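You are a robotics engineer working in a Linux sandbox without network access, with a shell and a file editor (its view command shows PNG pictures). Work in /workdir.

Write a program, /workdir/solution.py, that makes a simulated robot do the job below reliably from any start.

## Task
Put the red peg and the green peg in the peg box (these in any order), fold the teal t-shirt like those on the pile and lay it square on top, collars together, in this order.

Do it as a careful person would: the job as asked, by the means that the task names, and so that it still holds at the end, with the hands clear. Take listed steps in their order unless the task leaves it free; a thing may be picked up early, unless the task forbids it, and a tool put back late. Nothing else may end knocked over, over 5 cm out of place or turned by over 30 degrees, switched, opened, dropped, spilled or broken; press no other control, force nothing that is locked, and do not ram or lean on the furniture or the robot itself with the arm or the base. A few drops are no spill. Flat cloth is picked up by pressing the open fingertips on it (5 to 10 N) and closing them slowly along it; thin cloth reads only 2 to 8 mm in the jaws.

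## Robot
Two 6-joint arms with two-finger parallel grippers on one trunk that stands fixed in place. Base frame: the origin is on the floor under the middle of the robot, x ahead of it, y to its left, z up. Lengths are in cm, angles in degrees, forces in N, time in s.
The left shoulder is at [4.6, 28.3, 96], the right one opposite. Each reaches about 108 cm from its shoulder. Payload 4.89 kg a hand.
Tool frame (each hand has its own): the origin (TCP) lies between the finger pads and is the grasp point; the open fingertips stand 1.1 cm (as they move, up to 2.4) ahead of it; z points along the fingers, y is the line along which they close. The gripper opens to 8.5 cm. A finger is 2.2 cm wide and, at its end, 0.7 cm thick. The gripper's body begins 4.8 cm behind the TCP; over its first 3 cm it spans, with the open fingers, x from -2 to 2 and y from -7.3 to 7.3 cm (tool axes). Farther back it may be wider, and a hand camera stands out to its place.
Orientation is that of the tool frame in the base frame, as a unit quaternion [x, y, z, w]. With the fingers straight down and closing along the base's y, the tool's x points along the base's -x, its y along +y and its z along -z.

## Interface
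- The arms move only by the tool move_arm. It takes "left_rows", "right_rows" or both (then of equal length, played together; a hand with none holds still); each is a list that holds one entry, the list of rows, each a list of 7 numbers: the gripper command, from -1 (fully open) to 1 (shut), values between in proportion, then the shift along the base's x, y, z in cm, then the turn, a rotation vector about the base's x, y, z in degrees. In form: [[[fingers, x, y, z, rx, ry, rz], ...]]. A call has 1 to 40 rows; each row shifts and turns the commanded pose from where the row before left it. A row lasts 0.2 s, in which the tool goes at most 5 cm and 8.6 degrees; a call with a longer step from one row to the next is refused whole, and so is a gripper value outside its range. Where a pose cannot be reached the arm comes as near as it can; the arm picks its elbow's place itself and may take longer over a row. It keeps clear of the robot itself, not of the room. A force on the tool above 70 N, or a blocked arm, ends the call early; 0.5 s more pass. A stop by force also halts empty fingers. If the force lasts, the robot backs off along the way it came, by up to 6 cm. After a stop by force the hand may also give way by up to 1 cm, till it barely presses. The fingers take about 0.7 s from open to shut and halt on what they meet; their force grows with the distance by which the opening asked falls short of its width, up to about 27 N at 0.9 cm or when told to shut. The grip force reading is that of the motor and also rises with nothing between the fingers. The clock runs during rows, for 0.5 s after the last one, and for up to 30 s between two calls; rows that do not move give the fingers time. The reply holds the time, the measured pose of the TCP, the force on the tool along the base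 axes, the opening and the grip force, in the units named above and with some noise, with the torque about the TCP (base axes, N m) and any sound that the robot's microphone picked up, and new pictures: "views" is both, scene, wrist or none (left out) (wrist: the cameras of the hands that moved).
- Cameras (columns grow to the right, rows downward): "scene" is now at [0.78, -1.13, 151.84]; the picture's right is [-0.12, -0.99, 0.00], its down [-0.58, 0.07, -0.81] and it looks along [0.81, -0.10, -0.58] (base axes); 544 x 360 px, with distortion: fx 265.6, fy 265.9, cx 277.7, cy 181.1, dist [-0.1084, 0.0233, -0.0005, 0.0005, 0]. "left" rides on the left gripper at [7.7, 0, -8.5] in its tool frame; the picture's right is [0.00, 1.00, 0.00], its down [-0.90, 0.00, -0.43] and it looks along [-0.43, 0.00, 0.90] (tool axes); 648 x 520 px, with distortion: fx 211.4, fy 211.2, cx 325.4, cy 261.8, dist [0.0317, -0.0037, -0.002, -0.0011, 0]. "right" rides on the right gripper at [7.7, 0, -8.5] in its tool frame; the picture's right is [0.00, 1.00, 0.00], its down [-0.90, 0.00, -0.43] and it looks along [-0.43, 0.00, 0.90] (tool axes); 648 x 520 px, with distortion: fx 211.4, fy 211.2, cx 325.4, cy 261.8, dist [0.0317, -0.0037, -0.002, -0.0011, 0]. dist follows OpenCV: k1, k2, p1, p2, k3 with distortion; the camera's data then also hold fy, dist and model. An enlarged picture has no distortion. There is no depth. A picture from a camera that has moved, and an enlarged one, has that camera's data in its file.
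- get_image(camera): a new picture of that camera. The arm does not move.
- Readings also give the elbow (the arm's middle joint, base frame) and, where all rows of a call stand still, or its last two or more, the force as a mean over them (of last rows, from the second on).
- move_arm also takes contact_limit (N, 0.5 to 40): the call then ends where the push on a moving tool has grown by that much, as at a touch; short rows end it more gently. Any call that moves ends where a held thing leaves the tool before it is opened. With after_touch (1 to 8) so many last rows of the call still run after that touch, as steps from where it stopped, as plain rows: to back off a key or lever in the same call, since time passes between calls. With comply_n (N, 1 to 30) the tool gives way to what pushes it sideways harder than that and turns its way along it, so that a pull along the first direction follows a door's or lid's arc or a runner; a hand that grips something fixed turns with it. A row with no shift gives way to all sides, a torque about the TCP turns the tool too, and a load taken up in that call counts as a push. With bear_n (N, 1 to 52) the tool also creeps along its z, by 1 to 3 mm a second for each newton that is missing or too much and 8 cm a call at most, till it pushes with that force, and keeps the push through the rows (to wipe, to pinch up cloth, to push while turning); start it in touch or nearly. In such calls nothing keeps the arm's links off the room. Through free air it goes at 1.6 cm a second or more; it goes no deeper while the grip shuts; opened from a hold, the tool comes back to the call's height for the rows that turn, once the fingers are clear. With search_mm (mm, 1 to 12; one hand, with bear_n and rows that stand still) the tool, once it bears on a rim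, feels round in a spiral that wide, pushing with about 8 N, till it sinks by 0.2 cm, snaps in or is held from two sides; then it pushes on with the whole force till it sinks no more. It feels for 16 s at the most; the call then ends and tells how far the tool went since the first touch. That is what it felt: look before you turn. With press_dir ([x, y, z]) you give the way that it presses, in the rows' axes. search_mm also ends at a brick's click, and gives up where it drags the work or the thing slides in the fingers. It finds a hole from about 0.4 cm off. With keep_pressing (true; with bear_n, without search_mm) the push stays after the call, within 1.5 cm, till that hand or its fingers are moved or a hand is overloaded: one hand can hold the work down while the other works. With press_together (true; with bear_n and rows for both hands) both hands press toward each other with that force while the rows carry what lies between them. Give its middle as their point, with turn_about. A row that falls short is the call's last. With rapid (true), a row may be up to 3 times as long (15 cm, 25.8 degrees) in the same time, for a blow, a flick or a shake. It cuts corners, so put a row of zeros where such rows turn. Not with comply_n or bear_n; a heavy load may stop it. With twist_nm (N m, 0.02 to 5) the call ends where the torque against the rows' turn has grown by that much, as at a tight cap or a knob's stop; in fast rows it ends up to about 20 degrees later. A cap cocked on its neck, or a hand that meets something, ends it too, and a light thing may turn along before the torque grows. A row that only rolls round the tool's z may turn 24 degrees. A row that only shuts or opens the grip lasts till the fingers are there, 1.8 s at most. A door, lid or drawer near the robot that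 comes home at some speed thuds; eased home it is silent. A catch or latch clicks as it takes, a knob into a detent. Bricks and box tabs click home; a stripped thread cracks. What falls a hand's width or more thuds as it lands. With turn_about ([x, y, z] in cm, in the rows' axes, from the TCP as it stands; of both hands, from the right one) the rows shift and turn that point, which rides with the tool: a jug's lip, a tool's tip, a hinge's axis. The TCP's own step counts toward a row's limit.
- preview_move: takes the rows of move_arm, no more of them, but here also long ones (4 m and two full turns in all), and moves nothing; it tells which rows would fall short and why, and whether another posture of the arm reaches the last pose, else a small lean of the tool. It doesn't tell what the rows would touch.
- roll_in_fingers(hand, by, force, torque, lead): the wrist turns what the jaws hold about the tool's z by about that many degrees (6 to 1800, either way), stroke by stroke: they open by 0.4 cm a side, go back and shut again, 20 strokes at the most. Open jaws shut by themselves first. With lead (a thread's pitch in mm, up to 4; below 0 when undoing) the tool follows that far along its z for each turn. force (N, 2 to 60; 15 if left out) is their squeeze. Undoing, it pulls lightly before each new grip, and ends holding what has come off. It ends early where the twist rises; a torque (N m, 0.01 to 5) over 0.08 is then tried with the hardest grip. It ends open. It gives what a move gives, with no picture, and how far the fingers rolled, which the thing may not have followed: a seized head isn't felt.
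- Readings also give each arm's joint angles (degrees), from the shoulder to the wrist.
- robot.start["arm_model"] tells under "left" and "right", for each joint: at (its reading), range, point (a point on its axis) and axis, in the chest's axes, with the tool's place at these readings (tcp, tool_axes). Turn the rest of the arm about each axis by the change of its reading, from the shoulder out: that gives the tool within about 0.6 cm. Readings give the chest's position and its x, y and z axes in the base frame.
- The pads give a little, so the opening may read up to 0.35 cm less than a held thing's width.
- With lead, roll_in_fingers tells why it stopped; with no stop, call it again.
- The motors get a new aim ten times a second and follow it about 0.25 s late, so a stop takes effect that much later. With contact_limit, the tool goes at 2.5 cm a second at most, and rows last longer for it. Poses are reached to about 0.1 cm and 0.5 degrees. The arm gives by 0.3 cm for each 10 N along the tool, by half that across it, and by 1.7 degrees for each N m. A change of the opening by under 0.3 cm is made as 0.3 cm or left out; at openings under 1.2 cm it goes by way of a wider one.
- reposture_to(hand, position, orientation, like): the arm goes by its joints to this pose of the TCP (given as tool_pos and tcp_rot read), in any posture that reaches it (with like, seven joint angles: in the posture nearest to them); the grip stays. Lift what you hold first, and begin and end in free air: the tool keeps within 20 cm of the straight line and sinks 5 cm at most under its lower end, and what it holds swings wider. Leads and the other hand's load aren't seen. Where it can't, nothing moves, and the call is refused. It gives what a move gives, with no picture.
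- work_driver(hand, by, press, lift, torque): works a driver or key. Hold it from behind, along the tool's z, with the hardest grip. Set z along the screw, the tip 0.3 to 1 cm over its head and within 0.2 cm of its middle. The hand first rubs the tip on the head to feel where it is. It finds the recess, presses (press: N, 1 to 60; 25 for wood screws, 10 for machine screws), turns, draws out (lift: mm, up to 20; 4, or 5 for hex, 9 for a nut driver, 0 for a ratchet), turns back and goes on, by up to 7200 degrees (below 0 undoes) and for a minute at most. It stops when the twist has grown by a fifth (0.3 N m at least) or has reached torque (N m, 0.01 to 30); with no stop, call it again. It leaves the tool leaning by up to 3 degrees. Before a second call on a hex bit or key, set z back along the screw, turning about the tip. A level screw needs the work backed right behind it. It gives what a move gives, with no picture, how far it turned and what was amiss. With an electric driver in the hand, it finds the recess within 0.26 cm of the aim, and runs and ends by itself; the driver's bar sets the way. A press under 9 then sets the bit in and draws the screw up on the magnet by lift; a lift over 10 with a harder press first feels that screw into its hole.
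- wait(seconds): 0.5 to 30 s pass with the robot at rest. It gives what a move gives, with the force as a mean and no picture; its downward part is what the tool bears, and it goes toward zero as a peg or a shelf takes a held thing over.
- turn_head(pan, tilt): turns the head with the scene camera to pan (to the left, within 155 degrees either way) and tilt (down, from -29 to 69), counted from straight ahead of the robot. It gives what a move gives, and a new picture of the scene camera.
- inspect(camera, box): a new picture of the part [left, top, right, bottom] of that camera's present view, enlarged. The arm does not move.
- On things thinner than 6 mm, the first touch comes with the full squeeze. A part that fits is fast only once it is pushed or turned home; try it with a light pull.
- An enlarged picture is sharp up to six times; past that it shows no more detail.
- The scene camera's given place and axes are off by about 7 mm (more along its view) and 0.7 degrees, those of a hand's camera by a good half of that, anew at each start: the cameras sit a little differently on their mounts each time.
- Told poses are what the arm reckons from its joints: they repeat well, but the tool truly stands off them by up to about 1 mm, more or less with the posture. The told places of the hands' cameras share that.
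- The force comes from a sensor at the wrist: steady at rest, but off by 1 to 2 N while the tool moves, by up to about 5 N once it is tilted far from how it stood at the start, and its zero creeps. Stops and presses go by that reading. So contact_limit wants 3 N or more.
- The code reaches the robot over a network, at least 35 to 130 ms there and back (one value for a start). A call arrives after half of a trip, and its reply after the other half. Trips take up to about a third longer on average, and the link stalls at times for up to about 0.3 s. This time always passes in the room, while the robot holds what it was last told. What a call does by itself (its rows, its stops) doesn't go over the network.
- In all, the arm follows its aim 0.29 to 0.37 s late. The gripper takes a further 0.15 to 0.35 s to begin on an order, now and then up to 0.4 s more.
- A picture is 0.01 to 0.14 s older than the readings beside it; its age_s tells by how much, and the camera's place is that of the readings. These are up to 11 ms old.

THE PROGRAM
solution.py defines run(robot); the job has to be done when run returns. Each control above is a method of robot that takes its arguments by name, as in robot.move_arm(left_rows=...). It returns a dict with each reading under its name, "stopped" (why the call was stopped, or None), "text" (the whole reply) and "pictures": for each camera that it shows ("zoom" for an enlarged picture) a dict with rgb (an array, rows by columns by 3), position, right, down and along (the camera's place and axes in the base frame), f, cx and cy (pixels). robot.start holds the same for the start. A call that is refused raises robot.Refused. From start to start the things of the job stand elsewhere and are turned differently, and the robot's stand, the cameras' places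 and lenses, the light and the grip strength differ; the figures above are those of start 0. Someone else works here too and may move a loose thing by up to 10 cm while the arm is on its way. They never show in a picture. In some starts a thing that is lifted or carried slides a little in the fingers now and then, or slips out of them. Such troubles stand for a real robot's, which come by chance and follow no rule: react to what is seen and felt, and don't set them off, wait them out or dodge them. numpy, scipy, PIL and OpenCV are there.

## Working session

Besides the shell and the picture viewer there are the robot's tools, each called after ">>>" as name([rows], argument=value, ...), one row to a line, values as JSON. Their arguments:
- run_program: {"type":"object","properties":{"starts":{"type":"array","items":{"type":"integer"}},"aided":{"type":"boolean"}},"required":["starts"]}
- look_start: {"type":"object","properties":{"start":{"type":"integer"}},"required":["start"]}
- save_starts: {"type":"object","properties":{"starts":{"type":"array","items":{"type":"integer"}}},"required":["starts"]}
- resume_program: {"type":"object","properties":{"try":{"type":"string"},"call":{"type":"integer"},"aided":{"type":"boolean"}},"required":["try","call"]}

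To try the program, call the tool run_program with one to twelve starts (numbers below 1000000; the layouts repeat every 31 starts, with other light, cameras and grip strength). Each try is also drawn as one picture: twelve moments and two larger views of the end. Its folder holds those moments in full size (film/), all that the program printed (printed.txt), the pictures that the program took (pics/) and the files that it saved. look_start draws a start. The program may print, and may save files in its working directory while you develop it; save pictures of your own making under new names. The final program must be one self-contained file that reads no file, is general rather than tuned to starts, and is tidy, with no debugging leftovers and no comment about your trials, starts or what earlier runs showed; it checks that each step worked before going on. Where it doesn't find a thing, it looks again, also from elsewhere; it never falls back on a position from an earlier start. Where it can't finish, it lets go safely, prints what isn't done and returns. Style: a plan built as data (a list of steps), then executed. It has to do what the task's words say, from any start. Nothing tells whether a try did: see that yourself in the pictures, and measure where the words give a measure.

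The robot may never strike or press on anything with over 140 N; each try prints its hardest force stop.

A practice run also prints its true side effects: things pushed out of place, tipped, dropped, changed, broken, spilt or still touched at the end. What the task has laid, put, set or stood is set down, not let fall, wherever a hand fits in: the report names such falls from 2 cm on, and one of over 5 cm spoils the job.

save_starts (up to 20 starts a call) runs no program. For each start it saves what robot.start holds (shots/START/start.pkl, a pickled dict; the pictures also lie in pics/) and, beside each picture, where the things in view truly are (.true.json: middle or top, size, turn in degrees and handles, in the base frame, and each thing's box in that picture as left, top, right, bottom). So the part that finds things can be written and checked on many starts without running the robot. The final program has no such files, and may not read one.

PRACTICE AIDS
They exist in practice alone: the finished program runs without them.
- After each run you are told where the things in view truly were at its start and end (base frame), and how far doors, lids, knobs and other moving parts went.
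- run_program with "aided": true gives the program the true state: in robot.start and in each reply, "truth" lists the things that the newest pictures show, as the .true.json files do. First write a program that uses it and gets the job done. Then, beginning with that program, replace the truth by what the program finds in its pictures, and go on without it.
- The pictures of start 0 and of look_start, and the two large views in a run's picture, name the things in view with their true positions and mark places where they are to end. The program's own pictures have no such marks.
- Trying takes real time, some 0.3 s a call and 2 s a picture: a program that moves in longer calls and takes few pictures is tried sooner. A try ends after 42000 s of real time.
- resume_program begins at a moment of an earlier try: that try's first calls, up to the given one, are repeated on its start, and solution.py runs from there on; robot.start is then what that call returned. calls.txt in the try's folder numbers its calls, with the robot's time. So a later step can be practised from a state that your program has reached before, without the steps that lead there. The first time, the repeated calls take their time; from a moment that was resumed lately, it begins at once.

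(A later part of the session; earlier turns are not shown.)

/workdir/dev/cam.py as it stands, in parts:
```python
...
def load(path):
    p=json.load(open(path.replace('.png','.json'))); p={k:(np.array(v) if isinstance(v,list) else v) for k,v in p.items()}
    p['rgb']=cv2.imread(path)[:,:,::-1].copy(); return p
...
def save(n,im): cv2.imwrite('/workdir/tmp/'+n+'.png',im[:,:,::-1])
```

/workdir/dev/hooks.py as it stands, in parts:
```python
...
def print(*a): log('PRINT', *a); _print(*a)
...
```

```bash
cd /workdir; for s in 20 23 26 27 30 32; do echo == $s; grep -n "lane\|table F" runs/020_start$s/log.txt | grep -v look | head -3; sed -n '/STEP push the pile back/,/STEP put the box/p' runs/020_start$s/log.txt | grep "track\|STEP" | cut -c1-120 | head -14; grep "see pile" runs/020_start$s/log.txt | head -1;  done
```

```text
== 20
11:   table F([58.1,6.9],0) [-66.7,64.2] 74.09
57:   lane F([58.1,5.9],0) 45.20 (24.00,21.45)
STEP push the pile back call 161
163 PIC 163_track_pile right t0.0
   track R([68.5,-19.1],0,23.1x21.4) 
167 PIC 167_track_pile right t0.0
   track R([83.9,-25.7],-1,23.1x21.4) 
171 PIC 171_track_pile right t0.0
   track R([84.4,-32.6],-2,23.1x21.4) 
STEP put the box back call 171
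   see pile R([85.3,-32.9],0,23.0x21.2) 
== 23
11:   table F([62.9,1.1],0) [-66.3,62.2] 74.03
57:   lane F([62.9,0.1],0) 42.70 (24.30,21.73)
STEP push the pile back call 179
181 PIC 181_track_pile right t0.0
   track R([71.7,-27.3],1,23.3x21.5) 
185 PIC 185_track_pile right t0.0
   track R([79.2,-41.0],14,23.3x21.5) 
189 PIC 189_track_pile right t0.0
   track R([85.7,-40.0],20,23.3x21.5) 
193 PIC 193_track_pile right t0.0
   track R([86.5,-40.0],21,23.3x21.5) 
STEP put the box back call 193
   see pile R([87.6,-40.4],20,23.3x21.5) 
== 26
11:   table F([63.3,2.8],0) [-65.2,63.8] 74.09
69:   lane F([63.3,-0.2],0) 42.70 (24.19,21.60)
STEP push the pile back call 174
176 PIC 176_track_pile right t0.0
   track R([71.5,-26.2],1,23.0x21.5) 
180 PIC 180_track_pile right t0.0
   track R([76.9,-37.9],8,23.0x21.5) 
184 PIC 184_track_pile right t0.0
   track R([82.5,-38.0],11,23.0x21.5) 
STEP put the box back call 184
   see pile R([83.7,-38.0],16,23.2x21.4) 
== 27
11:   table F([63.1,11.8],-0) [-67.3,65.2] 74.07
69:   lane F([63.1,0.8],-0) 42.70 (24.19,21.52)
STEP push the pile back call 462
464 PIC 464_track_pile right t0.0
   track R([73.8,-23.2],-2,23.2x21.3) 
468 PIC 468_track_pile right t0.0
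   track R([94.6,-16.9],-3,23.2x21.3) 
472 PIC 472_track_pile right t0.0
   track R([96.8,-17.2],-9,23.2x21.3) 
476 PIC 476_track_pile right t0.0
   track R([98.5,-17.7],-13,23.2x21.3) 
480 PIC 480_track_pile right t0.0
   track R([100.1,-18.4],-15,23.2x21.3) 
484 PIC 484_track_pile right t0.0
   track R([101.7,-19.2],-18,23.2x21.3) 
488 PIC 488_track_pile right t0.0
   see pile R([94.7,-18.5],-16,23.2x21.3) 
== 30
11:   table F([58.2,17.0],-0) [-65.8,64.2] 74.08
69:   lane F([58.2,9.0],-0) 44.20 (24.14,21.49)
STEP push the pile back call 175
177 PIC 177_track_pile right t0.0
   track R([68.9,-18.1],-4,23.2x21.3) 
181 PIC 181_track_pile right t0.0
   track R([83.6,-22.4],11,23.2x21.3) 
185 PIC 185_track_pile right t0.0
   track R([85.3,-22.3],14,23.2x21.3) 
STEP put the box back call 185
   see pile R([84.9,-22.5],17,23.1x21.3) 
== 32
11:   table F([68.4,-13.5],-1) [-67.8,63.4] 74.08
78:   lane F([68.6,5.5],-1) 35.20 (24.34,21.72)
STEP push the pile back call 188
190 PIC 190_track_pile right t0.0
   track R([74.8,-22.0],-2,23.1x21.7) 
194 PIC 194_track_pile right t0.0
   track R([87.5,-54.1],-1,23.1x21.7) 
198 PIC 198_track_pile right t0.0
   track R([90.7,-54.4],7,23.1x21.7) 
STEP put the box back call 198
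   see pile R([91.0,-55.0],9,23.3x21.5) 
```

```bash
cd /workdir; sed -n 70,168p runs/020_start27/log.txt | cut -c1-200
```

```text
STEP spread the shirt call 58
   loose_end ('left', 90)
60 PIC 060_take_loose_end left t0.0
62 pinch.press n4 t83.1 r611 l[85.3,24.3,76.6] F[-1.0,0.0,4.0] o3.23  
63 pinch.press n2 t84.2 r727 l[85.4,24.3,76.6] F[-1.0,0.0,6.0] o3.23  
64 take_corner.pinch n7 t88.3 r1139 l[85.3,24.3,78.0] F[0.0,-0.0,-0.0] o0.27  
65 spread.trail n30 t95.0 r1684 l[78.1,22.8,111.5] F[0.0,0.0,-0.0] o0.27  
66 ZOOM
68 PIC 068_trail right t0.0
70 pinch.press n4 t100.5 r2127 r[80.2,-4.4,76.6] F[-1.0,1.0,6.0] o3.23  
71 take_corner.pinch n7 t108.0 r2724 r[80.2,-4.4,78.0] F[0.0,-0.0,0.0] o0.00  
72 take_corner.pinch n4 t109.5 r2843 r[80.2,-4.5,76.9] F[0.0,0.0,2.0] o4.73  
PRINT spread the shirt: a hand caught too little cloth
73 let_go n3 t110.9 r2931 l[86.7,12.9,111.4] F[-0.0,0.0,-1.0] o0.27  
74 ZOOM
75 let_go n7 t124.5 r3446 l[87.0,12.8,79.5] F[-0.0,0.0,1.0] o0.27  
76 ZOOM
77 let_go n4 t126.0 r3532 l[87.0,12.8,79.0] F[1.0,-0.0,1.0] o5.58  
STEP spread the shirt call 77
   loose_end ('right', -135)
79 PIC 079_take_loose_end left t0.0
81 pinch.press n4 t133.2 r3663 r[72.6,-2.2,76.5] F[-1.0,-1.0,5.0] o3.23  
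82 pinch.press n2 t134.3 r3718 r[72.6,-2.2,76.5] F[-2.0,-1.0,6.0] o3.23  
83 take_corner.pinch n7 t142.2 r4136 r[72.6,-2.2,77.9] F[-0.0,-1.0,0.0] o0.37  
84 take_loose_end.trail n31 t149.1 r4373 r[78.1,-21.3,111.5] F[0.0,-0.0,0.0] o0.24  
85 ZOOM
87 PIC 087_trail left t0.0
89 pinch.press n4 t154.6 r4589 l[76.3,4.5,76.5] F[0.0,1.0,3.0] o3.23  
90 pinch.press n2 t155.6 r4625 l[76.2,4.4,76.5] F[0.0,-0.0,5.0] o3.26  
91 take_corner.pinch n7 t159.1 r4748 l[76.2,4.5,77.9] F[0.0,-0.0,-0.0] o0.37  
92 spread.take_loose_end n14 t162.6 r4865 l[77.8,8.9,118.5] F[0.0,0.0,-1.0] o0.37 r[78.1,-13.2,97.7] F[-0.0,-0.0,1.0] o7.04  
93 ZOOM
95 spread.trail n25 t170.5 r5117 l[78.0,22.8,111.5] F[0.0,-0.0,-1.0] o0.37  
96 ZOOM
98 PIC 098_trail right t0.0
100 pinch.press n4 t176.1 r5294 r[72.3,-4.5,76.7] F[-1.0,-1.0,8.0] o3.23  
101 take_corner.pinch n7 t179.1 r5423 r[72.3,-4.5,78.0] F[-0.0,-1.0,-0.0] o0.31  
102 spread.lay_stretched n22 t184.2 r5641 l[65.0,25.7,113.4] F[-0.0,-3.0,-0.0] o0.37 r[65.0,-24.2,113.4] F[0.0,2.0,0.0] o0.27  
103 ZOOM
104 spread.lay_stretched n20 t189.1 r5859 l[101.6,24.0,78.0] F[-0.0,-0.0,-1.0] o0.37 r[101.4,-19.5,78.4] F[-1.0,-0.0,1.0] o0.27  
105 ZOOM
106 spread.lay_stretched n3 t191.1 r5980 r[101.5,-19.5,78.1] F[-1.0,-0.0,1.0] o4.49  
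107 ZOOM
109 PIC 109_see_hem right t0.0
   fit (F([85.4,-9.1],-147),0.71)
111 pinch.press n4 t198.0 r6293 r[95.5,-21.8,76.9] F[-1.0,-0.0,9.0] o3.23  
112 pinch.press n2 t199.1 r6351 r[95.5,-21.7,77.0] F[-0.0,-0.0,8.0] o3.23  
113 take_corner.pinch n7 t206.7 r6730 r[95.4,-21.8,78.2] F[0.0,-1.0,0.0] o0.00  
114 take_corner.pinch n4 t208.2 r6798 r[95.6,-21.7,77.2] F[-0.0,-1.0,1.0] o4.69  
PRINT spread the shirt: a hand caught too little cloth
115 let_go n4 t209.7 r6850 l[101.3,13.1,84.2] F[-0.0,0.0,-2.0] o0.37  
116 ZOOM
117 let_go n2 t212.4 r6968 l[101.2,13.0,79.4] F[-0.0,0.0,-1.0] o0.37  
118 ZOOM
119 let_go n4 t214.6 r7083 l[101.4,12.9,78.9] F[0.0,1.0,0.0] o5.47  
STEP spread the shirt call 119
   loose_end ('right', -135)
121 PIC 121_take_loose_end right t0.0
123 pinch.press n4 t221.6 r7229 r[95.4,-18.8,76.6] F[-0.0,0.0,3.0] o3.23  
124 pinch.press n2 t222.7 r7271 r[95.4,-18.8,76.6] F[-2.0,-0.0,6.0] o3.23  
125 take_corner.pinch n7 t226.1 r7431 r[95.4,-18.8,78.0] F[1.0,0.0,-0.0] o0.44  
126 take_loose_end.trail n32 t233.2 r7676 r[78.1,-21.3,111.5] F[0.0,0.0,-0.0] o0.44  
127 ZOOM
129 PIC 129_trail left t0.0
131 pinch.press n4 t238.6 r7865 l[71.7,-5.8,76.6] F[-0.0,0.0,4.0] o3.20  
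132 pinch.press n2 t239.7 r7921 l[71.7,-5.8,76.6] F[-0.0,1.0,5.0] o3.20  
133 take_corner.pinch n7 t242.8 r8076 l[71.7,-5.8,78.0] F[0.0,-0.0,0.0] o0.27  
134 spread.take_loose_end n15 t246.5 r8254 l[77.9,8.9,118.5] F[0.0,-0.0,-1.0] o0.27 r[78.1,-13.2,97.6] F[-0.0,-1.0,1.0] o7.04  
135 ZOOM
137 spread.trail n24 t254.1 r8567 l[78.1,22.8,111.4] F[0.0,-0.0,-1.0] o0.27  
138 ZOOM
140 PIC 140_trail right t0.0
142 pinch.press n4 t259.7 r8820 r[82.6,-6.5,76.7] F[-0.0,-1.0,8.0] o3.26  
143 take_corner.pinch n7 t262.8 r8985 r[82.6,-6.5,78.0] F[-0.0,-1.0,0.0] o0.31  
144 spread.lay_stretched n18 t267.1 r9165 l[65.1,25.8,113.6] F[0.0,-2.0,-1.0] o0.27 r[65.0,-24.2,113.5] F[-0.0,0.0,0.0] o0.27  
145 ZOOM
146 spread.lay_stretched n20 t272.3 r9370 l[101.5,23.9,77.9] F[-0.0,0.0,-1.0] o0.27 r[101.4,-19.4,78.3] F[-1.0,-2.0,1.0] o0.27  
147 ZOOM
148 spread.lay_stretched n3 t274.3 r9457 r[101.5,-19.5,78.0] F[-1.0,-1.0,-0.0] o4.49  
149 ZOOM
151 PIC 151_see_hem right t0.0
   fit (F([88.9,-17.0],-141),0.60)
153 pinch.press n4 t281.1 r9763 r[98.0,-27.7,78.9] F[-3.0,-1.0,9.0] o4.35 stopped in row 4 (right hand): the held thing left the tool; the commanded pose is now the measured  
PRINT spread the shirt: stopped in row 4 (right hand): the held thing left the tool; the commanded pose is now the measured one
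154 let_go n4 t283.6 r9879 l[101.2,13.1,84.3] F[-1.0,0.0,-1.0] o0.27  
155 ZOOM
156 let_go n2 t287.3 r10029 l[101.2,12.9,79.3] F[0.0,0.0,-1.0] o0.27  
157 ZOOM
158 let_go n4 t288.8 r10086 l[101.4,12.8,78.9] F[-0.0,0.0,-0.0] o5.58  
STEP spread the shirt call 158
   loose_end ('right', -135)
160 PIC 160_take_loose_end right t0.0
162 pinch.press n4 t297.4 r10230 r[98.1,-27.0,77.2] F[-1.0,0.0,16.0] o3.57  
163 pinch.press n2 t298.7 r10263 r[98.1,-27.0,77.3] F[2.0,2.0,14.0] o3.47  
164 pinch.press n2 t299.8 r10288 r[98.1,-27.0,77.3] F[-0.0,2.0,11.0] o3.47  
165 take_corner.pinch n7 t316.4 r10860 r[98.0,-27.0,78.5] F[-0.0,0.0,-0.0] o0.00 stopped in row 7 (right hand): the held thing left the tool; the commanded pose is now the measured  
166 take_corner.pinch n4 t317.9 r10903 r[98.1,-27.0,77.6] F[0.0,-0.0,1.0] o4.76  
PRINT spread the shirt: a hand caught too little cloth
STEP spread the shirt call 166
```

```bash
cd /workdir; for s in 20 23 26 30 32; do echo == $s; sed -n '/STEP spread/,/STEP turn it face/p' runs/020_start$s/log.txt | grep "pinch\|fit\|PIC" | cut -c1-170; grep "   track" runs/020_start$s/log.txt | head -2;  done
```

```text
== 20
51 PIC 051_take_loose_end left t0.0
53 pinch.press n4 t65.1 r461 l[80.3,19.4,76.6] F[-1.0,2.0,5.0] o3.20  
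54 pinch.press n2 t66.2 r562 l[80.3,19.4,76.6] F[-1.0,1.0,5.0] o3.24  
55 take_corner.pinch n7 t69.3 r888 l[80.3,19.4,78.0] F[-0.0,-0.0,0.0] o0.27  
59 PIC 059_trail right t0.0
61 pinch.press n4 t83.0 r1959 r[71.6,-0.5,76.6] F[0.0,-1.0,6.0] o3.24  
62 take_corner.pinch n7 t91.3 r2724 r[71.5,-0.5,78.0] F[0.0,-0.0,-0.0] o0.31  
70 PIC 070_see_hem right t0.0
   fit (F([65.8,-1.3],-171),0.25)
   track R([85.2,-33.0],1,23.1x21.4) 
   track R([68.4,-19.2],1,23.1x21.4) 
== 23
51 PIC 051_take_loose_end left t0.0
53 pinch.press n4 t66.9 r464 l[85.0,14.4,76.5] F[0.0,0.0,3.0] o3.25  
54 pinch.press n2 t68.0 r561 l[85.1,14.4,76.4] F[-1.0,0.0,6.0] o3.25  
55 take_corner.pinch n7 t71.9 r978 l[85.0,14.4,77.8] F[-0.0,-1.0,-0.0] o0.25  
59 PIC 059_trail right t0.0
61 pinch.press n4 t83.8 r1913 r[80.9,-5.8,76.8] F[-2.0,-0.0,9.0] o3.25  
62 pinch.press n2 t84.9 r2010 r[81.0,-5.8,76.8] F[-1.0,0.0,7.0] o3.25  
63 take_corner.pinch n7 t87.9 r2285 r[80.9,-5.8,78.1] F[0.0,-0.0,-1.0] o0.28  
71 PIC 071_see_hem right t0.0
   fit (F([71.1,-7.5],-172),0.28)
   track R([87.3,-40.4],19,23.3x21.5) 
   track R([71.6,-27.5],1,23.3x21.5) 
== 26
60 PIC 060_take_loose_end left t0.0
62 pinch.press n4 t79.4 r594 l[85.2,14.4,76.6] F[0.0,1.0,3.0] o3.26  
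63 pinch.press n2 t80.5 r700 l[85.3,14.4,76.5] F[-1.0,1.0,6.0] o3.29  
64 take_corner.pinch n7 t83.7 r1022 l[85.3,14.3,77.9] F[0.0,0.0,-1.0] o0.30  
68 PIC 068_trail right t0.0
70 pinch.press n4 t96.2 r2031 r[75.8,-6.8,76.7] F[-1.0,-1.0,6.0] o3.18  
71 take_corner.pinch n7 t99.5 r2319 r[75.8,-6.9,78.1] F[1.0,0.0,0.0] o0.30  
79 PIC 079_see_hem right t0.0
   fit (F([68.7,-5.7],-173),0.25)
   track R([83.6,-37.8],14,23.0x21.5) 
   track R([83.8,-39.9],17,23.0x21.5) 
== 30
60 PIC 060_take_loose_end left t0.0
62 pinch.press n4 t83.0 r587 l[80.6,29.2,76.6] F[-0.0,0.0,4.0] o3.16  
63 pinch.press n2 t84.1 r705 l[80.6,29.2,76.6] F[-1.0,0.0,4.0] o3.16  
64 pinch.press n2 t85.3 r825 l[80.7,29.2,76.6] F[-2.0,0.0,7.0] o3.16  
65 take_corner.pinch n7 t88.4 r1116 l[80.6,29.2,77.9] F[-0.0,-0.0,-1.0] o0.23  
69 PIC 069_trail right t0.0
71 pinch.press n4 t101.1 r2108 r[76.0,2.9,76.6] F[-1.0,-1.0,5.0] o3.16  
72 take_corner.pinch n7 t105.0 r2458 r[76.0,2.9,78.1] F[0.0,0.0,0.0] o0.29  
80 PIC 080_see_hem right t0.0
   fit (F([65.0,3.2],-174),0.27)
   track R([84.8,-22.5],16,23.2x21.3) 
   track R([85.1,-31.7],21,23.2x21.3) 
== 32
73 PIC 073_take_loose_end right t0.0
75 pinch.press n4 t109.7 r749 l[90.2,-0.9,76.7] F[-0.0,1.0,3.0] o3.25  
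76 pinch.press n2 t110.8 r858 l[90.3,-1.0,76.7] F[-1.0,1.0,4.0] o3.25  
77 take_corner.pinch n7 t114.7 r1211 l[90.2,-1.0,78.1] F[-0.0,0.0,-2.0] o0.31  
81 PIC 081_trail right t0.0
83 pinch.press n4 t127.1 r2210 r[82.7,0.2,76.7] F[-1.0,-1.0,7.0] o3.20  
84 take_corner.pinch n7 t130.0 r2478 r[82.7,0.3,78.0] F[-0.0,0.0,-1.0] o0.23  
92 PIC 092_see_hem right t0.0
   fit (F([75.3,-0.8],-174),0.22)
   track R([91.0,-54.9],7,23.1x21.7) 
   track R([74.6,-22.1],-2,23.1x21.7) 
```

```bash
cd /workdir; for d in runs/01[4-9]_* runs/020_*; do echo "== $d: $(grep -c 'STEP spread' $d/log.txt) spreads"; grep "PRINT" $d/log.txt | cut -c7-110 | head -8; done
```

```text
== runs/014_start0: 1 spreads
fold its sides in: a hand has no cloth
Not done: fold its sides in; fold it in half; bring the pile within reach; lay the shirt on the pile
== runs/014_start11: 1 spreads
lay the shirt on the pile: a hand has no cloth
lay the shirt on the pile: a hand has no cloth
Not done: lay the shirt on the pile
== runs/014_start2: 1 spreads
(ignored) measure_packet the fold is not square
(ignored) measure_packet the fold is not square
lay the shirt on the pile: the shirt is not square on the pile
(ignored) measure_packet the fold is not square
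lay the shirt on the pile: the shirt is not square on the pile
Not done: lay the shirt on the pile
== runs/014_start3: 1 spreads
put the green peg in the box: the green peg does not get into the box
(ignored) fold_sides the shirt does not lie flat
(ignored) measure_packet the fold is not square
(ignored) measure_packet the fold is not square
lay the shirt on the pile: the hands missed a layer
(ignored) measure_packet the fold is not square
lay the shirt on the pile: the hands missed a layer
Not done: lay the shirt on the pile
== runs/014_start4: 1 spreads
fold it in half: a hand has no cloth
Not done: fold it in half; bring the pile within reach; lay the shirt on the pile
== runs/014_start5: 2 spreads
spread the shirt: the shirt does not lie flat
spread the shirt: the shirt does not lie flat
Not done: spread the shirt; turn it face down; fold its sides in; fold it in half; bring the pile within
== runs/015_start0: 1 spreads
turn it face down: stopped in row 4 (left hand): the held thing left the tool; the commanded pose is now
turn it face down: the hem does not lie free
Not done: turn it face down; turn the corners of its hem in; slide it fully onto the table; turn its sle
== runs/015_start11: 1 spreads
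(ignored) measure_packet the fold is not square
(ignored) measure_packet the fold is not square
(ignored) measure_packet the fold is not square
(ignored) check_stack the shirt is not square on the pile
Done.
== runs/015_start2: 1 spreads
turn it face down: the shirt does not lie flat
turn it face down: the hem does not lie free
Not done: turn it face down; turn the corners of its hem in; slide it fully onto the table; turn its sle
== runs/015_start3: 1 spreads
(ignored) measure_packet the fold is not square
(ignored) measure_packet the fold is not square
(ignored) measure_packet the fold is not square
(ignored) check_stack the shirt is not square on the pile
Done.
== runs/015_start4: 1 spreads
fold it in half: a hand caught no cloth
(ignored) measure_packet the fold is not square
(ignored) measure_packet the fold is not square
(ignored) measure_packet the fold is not square
(ignored) check_stack the shirt is not square on the pile
Done.
== runs/015_start5: 3 spreads
spread the shirt: the shirt does not lie flat and face up
spread the shirt: the shirt does not lie flat and face up
spread the shirt: the shirt does not lie flat and face up
Not done: spread the shirt; turn it face down; turn the corners of its hem in; slide it fully onto the t
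== runs/016_start0: 5 spreads
lay the shirt on the pile: an arm fell short of its aim
turn it face down: a hand caught no cloth
lay the shirt on the pile: an arm fell short of its aim
spread the shirt: a hand caught no cloth
spread the shirt: the shirt does not lie flat
== runs/016_start13: 5 spreads
bring the pile within reach: stopped in row 29 (right hand): the force on the tool passed its limit at 7
lay the shirt on the pile: a hand caught no cloth
lay the shirt on the pile: the hands missed a layer
lay the shirt on the pile: the hands missed a layer
lay the shirt on the pile: an arm fell short of its aim
spread the shirt: the shirt does not lie flat
lay the shirt on the pile: forced restart
spread the shirt: a hand caught no cloth
== runs/016_start16: 5 spreads
turn it face down: the shirt does not lie flat
spread the shirt: the shirt does not lie flat
spread the shirt: the shirt does not lie flat
spread the shirt: the shirt does not lie flat
== runs/016_start2: 4 spreads
lay the shirt on the pile: the hands missed a layer
lay the shirt on the pile: the hands missed a layer
lay the shirt on the pile: forced restart
spread the shirt: stopped in row 7 (right hand): the held thing left the tool; the commanded pose is now
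spread the shirt: the shirt does not lie flat
== runs/016_start5: 5 spreads
bring the pile within reach: stopped in row 7 (right hand): the force on the tool passed its limit at 70
lay the shirt on the pile: the hands missed a layer
lay the shirt on the pile: the hands missed a layer
lay the shirt on the pile: the hands missed a layer
lay the shirt on the pile: an arm fell short of its aim
spread the shirt: a hand caught no cloth
spread the shirt: the shirt does not lie flat
spread the shirt: the shirt does not lie flat
== runs/016_start9: 5 spreads
turn it face down: cannot see the shirt
spread the shirt: cannot see the shirt
spread the shirt: cannot see the shirt
spread the shirt: cannot see the shirt
== runs/017_start10: 1 spreads
Done.
== runs/017_start12: 2 spreads
bring the pile within reach: the pile does not slide
(ignored) measure_packet the fold is not square
lay the shirt on the pile: the shirt is not square on the pile
(ignored) measure_packet the fold is not square
lay the shirt on the pile: the hands missed a layer
(ignored) measure_packet the fold is not square
lay the shirt on the pile: the hands missed a layer
(ignored) measure_packet the fold is not square
== runs/017_start17: 1 spreads
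Done.
== runs/017_start40: 1 spreads
Done.
== runs/017_start7: 2 spreads
lay the shirt on the pile: the shirt is not square on the pile
(ignored) measure_packet the fold is not square
lay the shirt on the pile: the shirt is not square on the pile
(ignored) measure_packet the fold is not square
(ignored) measure_packet the fold is not square
lay the shirt on the pile: the shirt is not square on the pile
(ignored) measure_packet the fold is not square
(ignored) measure_packet the fold is not square
== runs/017_start8: 1 spreads
lay the shirt on the pile: the hands missed a layer
Done.
== runs/018_start11: 1 spreads
Done.
== runs/018_start14: 1 spreads
Done.
== runs/018_start18: 1 spreads
Done.
== runs/018_start20: 0 spreads
look over the table: felt nothing under the fingers
look over the table: felt nothing under the fingers
Not done: look over the table; put the red peg in the box; put the green peg in the box; make room for f
== runs/018_start24: 1 spreads
turn it face down: a hand caught too little cloth
turn it face down: a hand caught too little cloth
fold it in half: a hand caught too little cloth
Done.
== runs/018_start6: 1 spreads
lay the shirt on the pile: the hands missed a layer
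Done.
== runs/020_start20: 1 spreads
Done.
== runs/020_start23: 1 spreads
turn it face down: a hand caught too little cloth
fold it in half: a hand caught too little cloth
Done.
== runs/020_start26: 1 spreads
Done.
== runs/020_start27: 10 spreads
spread the shirt: a hand caught too little cloth
spread the shirt: a hand caught too little cloth
spread the shirt: stopped in row 4 (right hand): the held thing left the tool; the commanded pose is now
spread the shirt: a hand caught too little cloth
spread the shirt: the shirt lies face down
spread the shirt: the shirt does not lie flat
spread the shirt: the shirt does not lie flat
spread the shirt: the shirt lies face down
== runs/020_start30: 1 spreads
Done.
== runs/020_start32: 1 spreads
Done.
```

```bash
cd /workdir; ls shots | tr '\n' ' '; for s in 22 29; do python3 - <<E
import json,glob
f=sorted(glob.glob('shots/$s/pics/*scene.true.json'))[0]
d=json.load(open(f))
for t in (d if isinstance(d,list) else d.get('things',d)):
    print({k:(v if not isinstance(v,list) or len(str(v))<80 else '..') for k,v in t.items()})
E
done; cat dev/mock.py
```

```text
0 1 10 11 12 128 13 14 15 159 16 17 18 19 2 20 200 201 202 203 204 205 206 207 208 209 21 210 211 212 213 214 215 216 217 218 219 22 23 24 25 26 27 28 29 3 30 35 4 5 6 66 7 8 9 97 {'name': 'red peg', 'centre': [85.1, -13.7, 74.8], 'size': [7.2, 1.6, 1.6], 'yaw': -21.0, 'tilt': 0, 'foot_top_z': [74.0, 75.6], 'box': [247, 174, 254, 190]}
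{'name': 'eid pegs', 'top': [101.9, -7.0, 74.4], 'size': [10.4, 12.4], 'yaw': -168.0}
{'name': 'green peg', 'centre': [65.5, -35.1, 74.8], 'size': [7.2, 1.6, 1.6], 'yaw': -76.0, 'tilt': 0, 'foot_top_z': [74.0, 75.6], 'box': [316, 202, 336, 215]}
{'name': 'teal t-shirt', 'centre': [83.2, -39.1, 76.6], 'corners': '..', 'top_z': 82.1, 'own_corners': '..', 'lies_open': 0.2, 'neck': [88.7, -39.2, 74.2], 'box': [282, 152, 355, 197]}
{'name': 'folded t-shirt', 'centre': [59.9, -71.6, 79.2], 'size': [21.5, 24.4, 2.1], 'yaw': -114.0, 'tilt': 0, 'foot_top_z': [78.1, 80.2], 'box': [399, 166, 470, 216]}
{'name': 'folded t-shirt', 'centre': [60.8, -72.3, 77.1], 'size': [21.5, 24.4, 2.1], 'yaw': -113.0, 'tilt': 0, 'foot_top_z': [75.9, 78.3], 'box': [397, 173, 468, 219]}
{'name': 'folded t-shirt', 'centre': [60.6, -71.4, 75.0], 'size': [21.5, 24.4, 2.1], 'yaw': -115.0, 'tilt': 0, 'foot_top_z': [73.8, 76.2], 'box': [395, 177, 463, 225]}
{'name': 'red peg', 'centre': [63.8, 31.8, 74.8], 'size': [7.2, 1.6, 1.6], 'yaw': 19.0, 'tilt': 0, 'foot_top_z': [74.0, 75.6], 'box': [292, 191, 296, 206]}
{'name': 'eid pegs', 'top': [57.1, 61.8, 74.4], 'size': [10.4, 12.4], 'yaw': -85.0}
{'name': 'green peg', 'centre': [88.7, 9.0, 74.8], 'size': [7.2, 1.6, 1.6], 'yaw': 66.0, 'tilt': 0, 'foot_top_z': [74.0, 75.6], 'box': [355, 176, 369, 188]}
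{'name': 'teal t-shirt', 'centre': [81.5, 33.7, 76.6], 'corners': '..', 'top_z': 82.1, 'own_corners': '..', 'lies_open': 0.2, 'neck': [81.6, 39.2, 74.2], 'box': [278, 154, 332, 191]}
{'name': 'peg box', 'centre': [57.1, 61.8, 75.7], 'size': [11.0, 13.0, 3.5], 'yaw': -85.0, 'tilt': 0, 'foot_top_z': [74.0, 77.5], 'box': [211, 170, 245, 198]}
import sys,os,pickle,json,io,contextlib,numpy as np,cv2
from scipy.spatial.transform import Rotation as Rot
from lay import layout
import core as C
from core import vec,Frame,Rect,UP,heading,gap,wrap
COL=dict(table=(165,125,80),floor=(150,138,115),teal=(80,130,135),blue=(42,70,108),red=(130,42,30),green=(60,105,55),white=(175,170,150))
HALF=[(2,0),(0,6),(4.6,14.4),(11,26.2),(21.1,20.6),(19.2,17),(46.4,17)]
def sym(h): return h+[(t,-s) for t,s in h[::-1]]
class Refused(Exception): pass
class M:
    Refused=Refused
    def __init__(s,n):
        s.start=pickle.load(open(f'/workdir/shots/{n}/start.pkl','rb')); s.st={k:v for k,v in s.start.items() if k!='pictures'}; s.st['text']=''
        th,o,eu,ev,a=layout(n); s.T=Frame((*o,74),a); s.T=s.T.moved(.5); rng=np.random.default_rng(n); s.rng=rng
        F=lambda t,d=0:Frame((*t['centre'][:2],74),t['yaw']+d)
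        s.o=dict(red=F(th['red peg']),green=F(th['green peg']),box=F(th['peg box']),pile=F(th['folded t-shirt'],90) if 'folded t-shirt' in th else s.T.moved(rng.uniform(19,32),rng.uniform(-42,-36),rng.uniform(-24,24)))
        s.home={k:s.o[k] for k in ('box','pile')}
        s.shirt=[s.T.at(24+a,b,.5) for a,b in ((0,14.6),(6,8),(11.4,3.4),(7,-6),(.6,-13.4),(-6,-8),(-12.4,-3.4),(-7,7))]; s.print=None; s.held={}; s.w={h:8.5 for h in C.HANDS}; s.worst={}; s.folds=0; s.pan=0; s.onpile=None; s.calls=0
    def tip(s,h): R=Rot.from_quat(s.st[h+'_tcp_rot']); return vec(*s.st[h+'_tool_pos'])+C.tip_lead(s.w[h])*R.apply(UP),R
    def hf(s,h): p,R=s.tip(h); return Frame((*p[:2],74),C.azimuth(R.as_matrix()[:,1]))
    def draw(s): s.shirt=[s.S.at(t,x,.5) for t,x in sym(s.form)]
    def stack(s):
        f=sys._getframe(2); d={}
        while f: d.setdefault(f.f_code.co_name,f.f_locals); f=f.f_back
        return d
    def move_arm(s,rapid=False,contact_limit=None,**kw):
        st=s.stack(); hs=[h for h in C.HANDS if h+'_rows' in kw]; n=len(kw[hs[0]+'_rows'][0]); assert 1<=n<=40; s.st['stopped']=None; s.calls+=1
        nm=[k for k in st if k not in ('move','travel','call','f','view','pinch','press')][0]+('~' if 'travel' in st else '')
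        job=st['move']['self'] and [v['self'] for v in st.values() if type(v.get('self')).__name__=='Job'][0]
        for i in range(n):
            for h in hs:
                r=kw[h+'_rows'][0][i]; assert np.linalg.norm(r[1:4])<=(15 if rapid else 5) and np.linalg.norm(r[4:])<=(25.8 if rapid else 8.6) and -1<=r[0]<=1,r
                s.st[h+'_tool_pos']=(vec(*s.st[h+'_tool_pos'])+r[1:4]).tolist(); s.st[h+'_tcp_rot']=(Rot.from_rotvec(r[4:],degrees=True)*Rot.from_quat(s.st[h+'_tcp_rot'])).as_quat()
                w0=s.w[h]; s.w[h]=w=(1-r[0])*4.25; p,R=s.tip(h); m=C.slack(h,p,R)
                if m<-0.15: s.worst[nm+':'+h[0]]=min(s.worst.get(nm+':'+h[0],9),round(m,1))
                cam=p-2.4*R.apply(UP)+R.apply(vec(7.7,0,-8.5))
                if cam[2]<74+3.9 and s.T.local(cam)[0]>-2: s.worst[nm+':cam']=round(cam[2]-74,1)
                onp=(np.abs(s.o['pile'].local(p))<(12,10.7)).all(); floor=80.2 if onp else 74
                def grab(*ks): s.held[h]=[(k,s.hf(h).local(s.o[k].origin),s.o[k].az-s.hf(h).az) for k in ks]
                s.st[h+'_opening']=max(w,s.st[h+'_opening'] if h in s.held and w<.01 else 0)
                if w<.01<=w0:
                    k=[k for k in ('red','green') if gap(s.o[k].origin,p)<1.5 and p[2]<75.3]
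                    if k: grab(k[0]); s.st[h+'_opening']=1.4
                    elif 'move_box' in st: grab('box',*[k for k in ('red','green') if gap(s.o[k].origin,s.o['box'].origin)<5]); s.st[h+'_opening']=.3
                    elif 'pinch' in st: grab(); s.st[h+'_opening']=.35
                if w0<.01<=w and h in s.held:
                    del s.held[h]; L=job.lane
                    PK=sym([(-12,10.4),(12,10.4)])
                    if h=='right' and 'lay_stretched' in st:
                        S=L.moved(51,-3,180+s.rng.uniform(-8,8)); s.shirt=[S.at(t,x,.5) for t,x in sym([(12,0),(12,25),(22.1,20.6),(21.2,17.2),(48.7,17.2)])]; s.print=S.moved(21.7)
                    if h=='right' and 'turn_over' in st:
                        s.print=None; s.S=L.moved(L.local(p)[0]+1-48.7,.5,1); s.form=[(1.1,0),(0,5.5),(4.1,14.4),(9,22),(21.5,17.5),(48.7,17.2)]; s.draw(); s.folds=0
                    if 'fold_in' in st:
                        s.folds+=1
                        if s.folds==2: s.form=[(1.1,0),(0,5.5),(4.1,14.4),(9,22),(21.5,17.5),(25,16),(44,10.2),(48.7,10.2)]; s.draw()
                        if s.folds==4: s.form=[(1.1,0),(0,5.5),(2.2,10.2),(48.7,10.2)]; s.draw()
                    if h=='right' and 'fold_half' in st: s.shirt=[s.S.at(t+14.8,x,1) for t,x in PK]
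                    if h=='right' and 'stack' in st: s.onpile=PK
                    if 'clear_pile' in st: s.onpile=None; s.shirt=[L.at(24+a,6+b,.5) for a,b in ((0,14.6),(6,8),(11.4,3.4),(7,-6),(.6,-13.4),(-6,-8),(-12.4,-3.4),(-7,7))]
                if 'slide_on' in st and 'press' not in st and 'travel' not in st and h=='left': s.S=Frame(s.S.origin+vec(r[1],r[2],0),s.S.az); s.draw()
                if 'press' in st and 'travel' not in st: s.st[h+'_wrist_force']=[0,0,7.]
                else: s.st[h+'_wrist_force']=[0,0,0.]
                th=np.radians(C.slant(R)); w1=p[2]+26.6*np.cos(th)-10*np.sin(th)-5.7
                if w1<81.2: s.worst[nm+':wrist']=min(s.worst.get(nm+':wrist',99),round(w1-74,1))
                if 'fold_half' in st and h in s.held and p[2]>90: s.shirt=[s.S.at(t,x,.5) for t,x in sym([(3,0),(3,10.4),(26,10.4)])]
                if 'stack' in st and h in s.held and p[2]>80: s.shirt=[s.S.at(t,x,.5) for t,x in sym([(10,0),(10,10.4),(14,10.4)])]
                if 'trail' in st and len(s.held)==1 and h in s.held and p[2]>105: L=job.lane; s.shirt=[L.at(15+a,C.SIDE[h]*(b+(4 if C.SIDE[h]*L.local(p)[1]>15 else 0)),.5) for a,b in ((0,-11),(4,-4),(7,12),(-7,12),(-4,-5))]
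                if cam[2]<80.2+2.6 and (np.abs(s.o['pile'].local(cam))<(14.5,13.2)).all(): s.worst[nm+':campile']=round(cam[2]-80.2,1)
                if 'slide_pile' in st and onp and p[2]-C.corner_drop(R)<79.9 and h not in s.held: grab('pile')
                if 'slide_pile' in st or 'track_pile' in st:
                    if p[2]>81 and h in s.held: del s.held[h]
                for k,l,a in s.held.get(h,[]): s.o[k]=s.hf(h).moved(l[0],l[1],a)
                if contact_limit and p[2]-C.corner_drop(R)<floor: s.st[h+'_tool_pos'][2]+=floor-p[2]+C.corner_drop(R); s.st['stopped']='touch'
            if s.st['stopped']: break
        if 'restore_pile' in st and 'travel' not in st: e=st['restore_pile']['self'].pile; s.o['pile']=Frame(e.origin,e.az).moved(*s.rng.normal(0,.4,2),s.rng.normal(0,1.5))
        s.st['clock']+=n*.2+.7
        return dict(s.st)
    def turn_head(s,pan,tilt): s.pan=pan; return s.get_image('scene')
    def inspect(s,camera,box): return s.get_image(camera)
    def get_image(s,camera):
        if camera=='scene': al=heading(s.pan)*.766-UP*.643; rt=heading(s.pan-90); p=dict(position=vec(1,0,151.8),right=rt,down=np.cross(al,rt),along=al,f=266,cx=272,cy=180); W,H=544,360
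        else:
            R=Rot.from_quat(s.st[camera+'_tcp_rot']); p=dict(position=vec(*s.st[camera+'_tool_pos'])+R.apply(vec(7.7,0,-8.5)),right=R.apply(vec(0,1,0)),down=R.apply(vec(-.903,0,-.43)),along=R.apply(vec(-.43,0,.903)),f=211,cx=324,cy=260); W,H=648,520
        X,Y=np.meshgrid((np.arange(W)-p['cx'])/p['f'],(np.arange(H)-p['cy'])/p['f']); D=p['along']+X[...,None]*p['right']+Y[...,None]*p['down']; im=np.zeros((H,W,3),np.uint8); im[:]=COL['floor']
        def draw(P,c):
            P=np.array(P); k=(P[0,2]-p['position'][2])/np.minimum(D[...,2],-1e-3); Q=p['position'][:2]+k[...,None]*D[...,:2]; lo=P[:,:2].min(0)-1; sz=((P[:,:2].max(0)+1-lo)*8).astype(int)
            m=np.zeros(sz[::-1],np.uint8); cv2.fillPoly(m,[((P[:,:2]-lo)*8).round().astype(np.int32)],1); im[cv2.remap(m,((Q-lo)*8).astype(np.float32),None,cv2.INTER_NEAREST)>0]=COL[c]
        rc=lambda f,a,b,h:[f.at(x*a/2,y*b/2,h) for x,y in ((1,1),(-1,1),(-1,-1),(1,-1))]
        draw(rc(s.T.moved(40),80,130,0),'table'); draw(rc(s.o['box'],11,13,3.5),'blue')
        for k in ('red','green'): draw(rc(s.o[k],7.2,1.6,.8),k)
        if not s.onpile: draw(s.shirt,'teal')
        if s.print: draw(rc(s.print,8,8,.5),'red')
        draw(rc(s.o['pile'],23,21.3,5.2),'white'); draw(rc(s.o['pile'].moved(-7.5),7,7,5.2),'red')
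        if s.onpile: draw([s.o['pile'].at(a,b,7.2) for a,b in s.onpile],'teal')
        if camera!='scene':
            for sg in (1,-1):
                x=22*s.w[camera]/2; cv2.fillPoly(im,[np.array([(324+sg*a,b) for a,b in ((x-10,300),(x+12,300),(x+240,520),(0,520),(0,420),(x-20,400))],np.int32)],(22,22,22))
        p['rgb']=im; s.st['clock']+=.2; return dict(pictures={camera:p},text='',stopped=None)
if __name__=='__main__':
    D='/workdir/tmp/'+os.environ.get('MD','mock'); os.makedirs(D,exist_ok=True); os.chdir(D)
    for n in sys.argv[1:]:
        os.system('rm -f *.pkl *.st'); g={'__name__':'sol'}; exec(compile(open('/workdir/solution.py').read(),'/workdir/solution.py','exec'),g); m=M(int(n)); out=io.StringIO()
        with contextlib.redirect_stdout(out): g['run'](m)
        lane=[l.strip() for l in open('log.txt') if 'lane' in l and 'F(' in l] if os.path.exists('log.txt') else ''
        print(n,'t%d c%d'%(m.st['clock'],m.calls),lane and lane[0][5:30],out.getvalue().replace('\n','|')[:130],{k:float(v) for k,v in m.worst.items()},[round(gap(m.o[k].origin,m.home[k].origin),1) for k in m.home],flush=True)
```

```bash
cd /workdir; rm -f tmp/a.png; python3 - <<E
from PIL import Image
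import glob
ims=[Image.open(sorted(glob.glob('shots/%d/pics/*scene.png'%s))[0]).convert('RGB') for s in (22,29)]
W=sum(i.width for i in ims);H=max(i.height for i in ims)
o=Image.new('RGB',(W,H));x=0
for i in ims:o.paste(i,(x,0));x+=i.width
o=o.resize((W*3//2,H*3//2));o.save('tmp/a.png')
E
```

```text
(no output)
```

View /workdir/tmp/a.png

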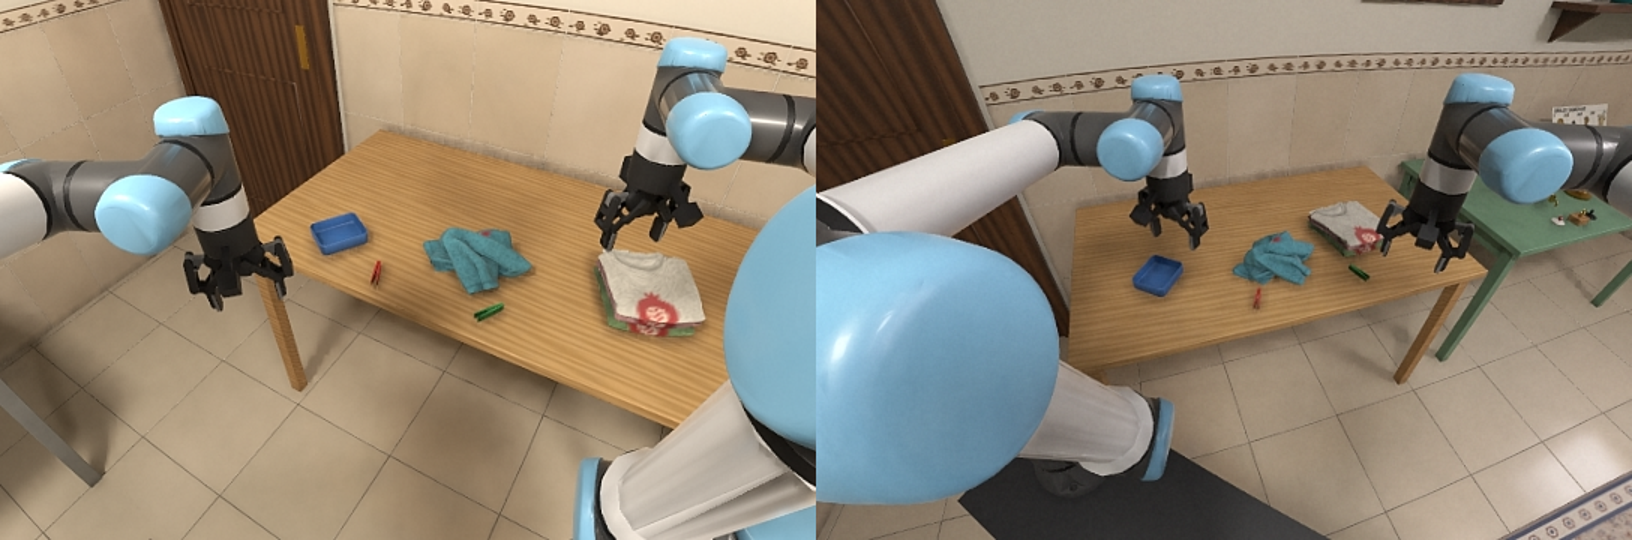

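```bash
cd /workdir/dev; cat tv2.py; rm -f ../tmp/a.png; ls ../runs/020_start27/ | grep see_hem | tr '\n' ' '
```

```text
import sys,glob,re,os
from cam import *
# usage: tv2.py run starts regex idx u0 u1 v0 v1 scale [cols] [z]  (top views in the lane's frame)
run=sys.argv[1]; starts=sys.argv[2].split(','); rx=sys.argv[3]; ks=eval('['+sys.argv[4]+']'); u0,u1,v0,v1,S=map(float,sys.argv[5:10]); S=int(S); tiles=[]
Z=float(sys.argv[11]) if len(sys.argv)>11 else 74.6
for s in starts:
    d=f'../runs/{run}_start{s}'; m=re.search(r'lane F\(\[([-\d.]+),([-\d.]+)\]',open(d+'/log.txt').read()); x,y=round(float(m[1])),round(float(m[2])); b=(x+u0,x+u1,y+v0,y+v1)
    fs=[f for f in sorted(glob.glob(d+'/*.pkl')) if re.search(rx,os.path.basename(f))]
    for k in ks:
        try:
            im=top(pickle.load(open(fs[k],'rb')),*b,s=S,z=Z).copy(); n=os.path.basename(fs[k])[:-4]; im=np.clip(im*(150/np.percentile(im,60)*.8),0,255).astype(np.uint8)
            for u in range(int(np.ceil(u0/5)*5),int(u1),5):
                for v in range(int(np.ceil(v0/5)*5),int(v1),5): cv2.circle(im,(int((v1-v)*S),int((u1-u)*S)),1+(u==0 or v==0),(255,255,255),-1)
        except Exception as e: im=np.zeros((int((u1-u0)*S),int((v1-v0)*S),3),np.uint8); n=''
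        cv2.putText(im,s+' '+n,(2,12),0,.42,(0,0,0),1); tiles.append(im)
C=int(sys.argv[10]) if len(sys.argv)>10 else len(ks); tiles+=[tiles[0]*0]*(-len(tiles)%C)
save('a',np.vstack([np.hstack(tiles[i:i+C]) for i in range(0,len(tiles),C)]))
109_see_hem.pkl 151_see_hem.pkl 197_see_hem.pkl 231_see_hem.pkl 254_see_hem.pkl 267_see_hem.pkl 289_see_hem.pkl 301_see_hem.pkl 333_see_hem.pkl 355_see_hem.pkl 367_see_hem.pkl 370_see_hem.pkl 
```

```bash
cd /workdir/dev; rm -f ../tmp/a.png; python3 tv2.py 020 27 see_hem "0,1,2,3,4,5,6,7,8,9,10" -8 52 -40 36 5 4
```

```text
(no output)
```

View /workdir/tmp/a.png

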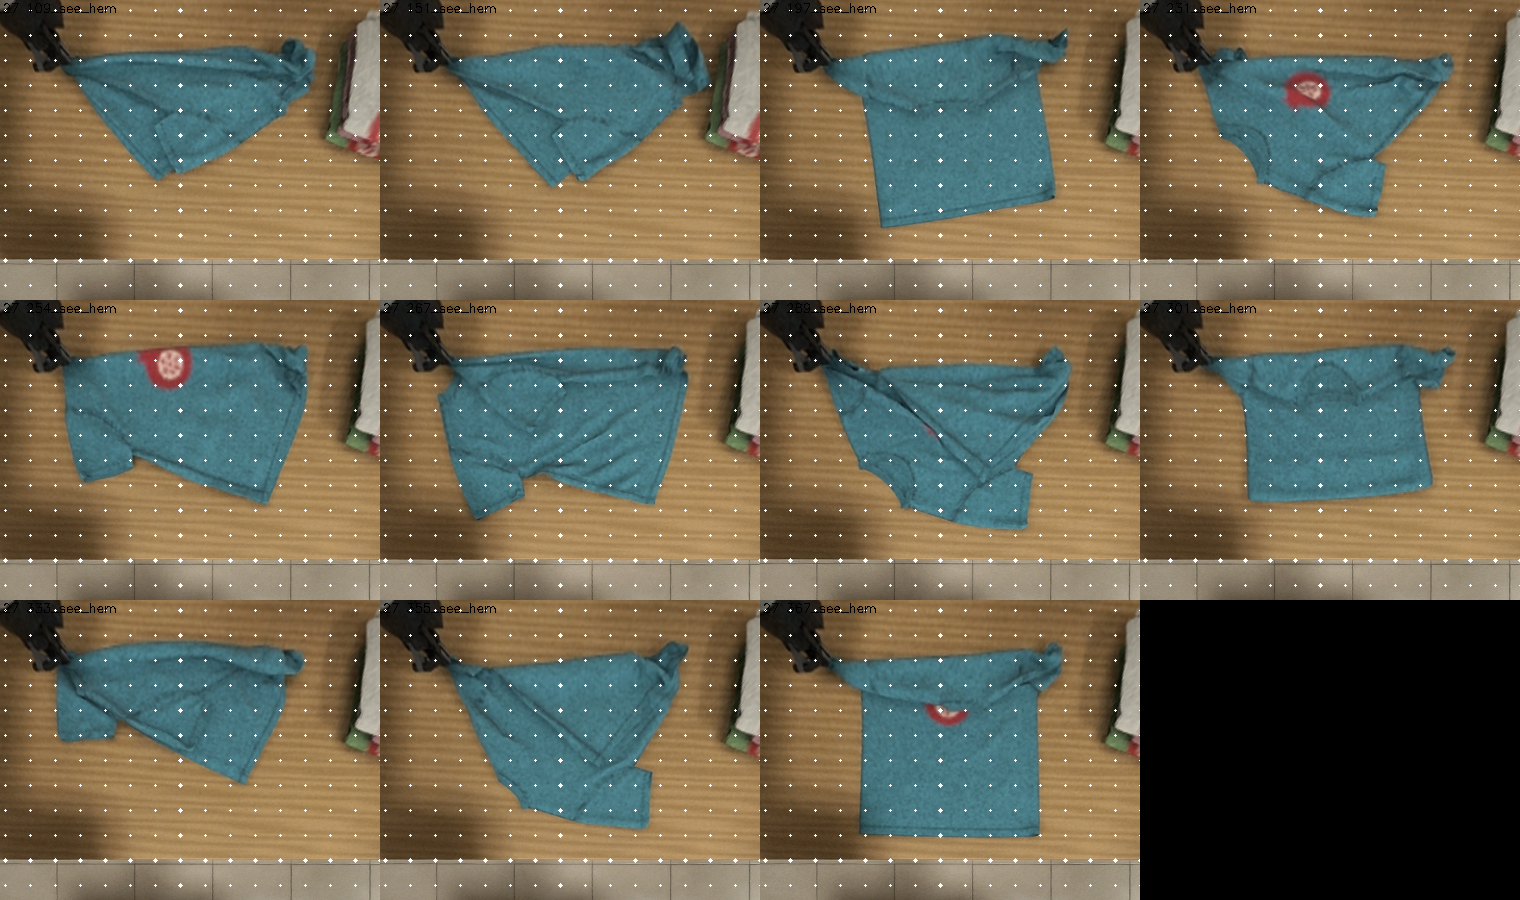

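```bash
cd /workdir/dev; rm -f ../tmp/a.png; python3 tv2.py 020 27,20,23,26,30,32 "\d_trail" "0" 0 30 -20 14 14 3
```

```text
(no output)
```

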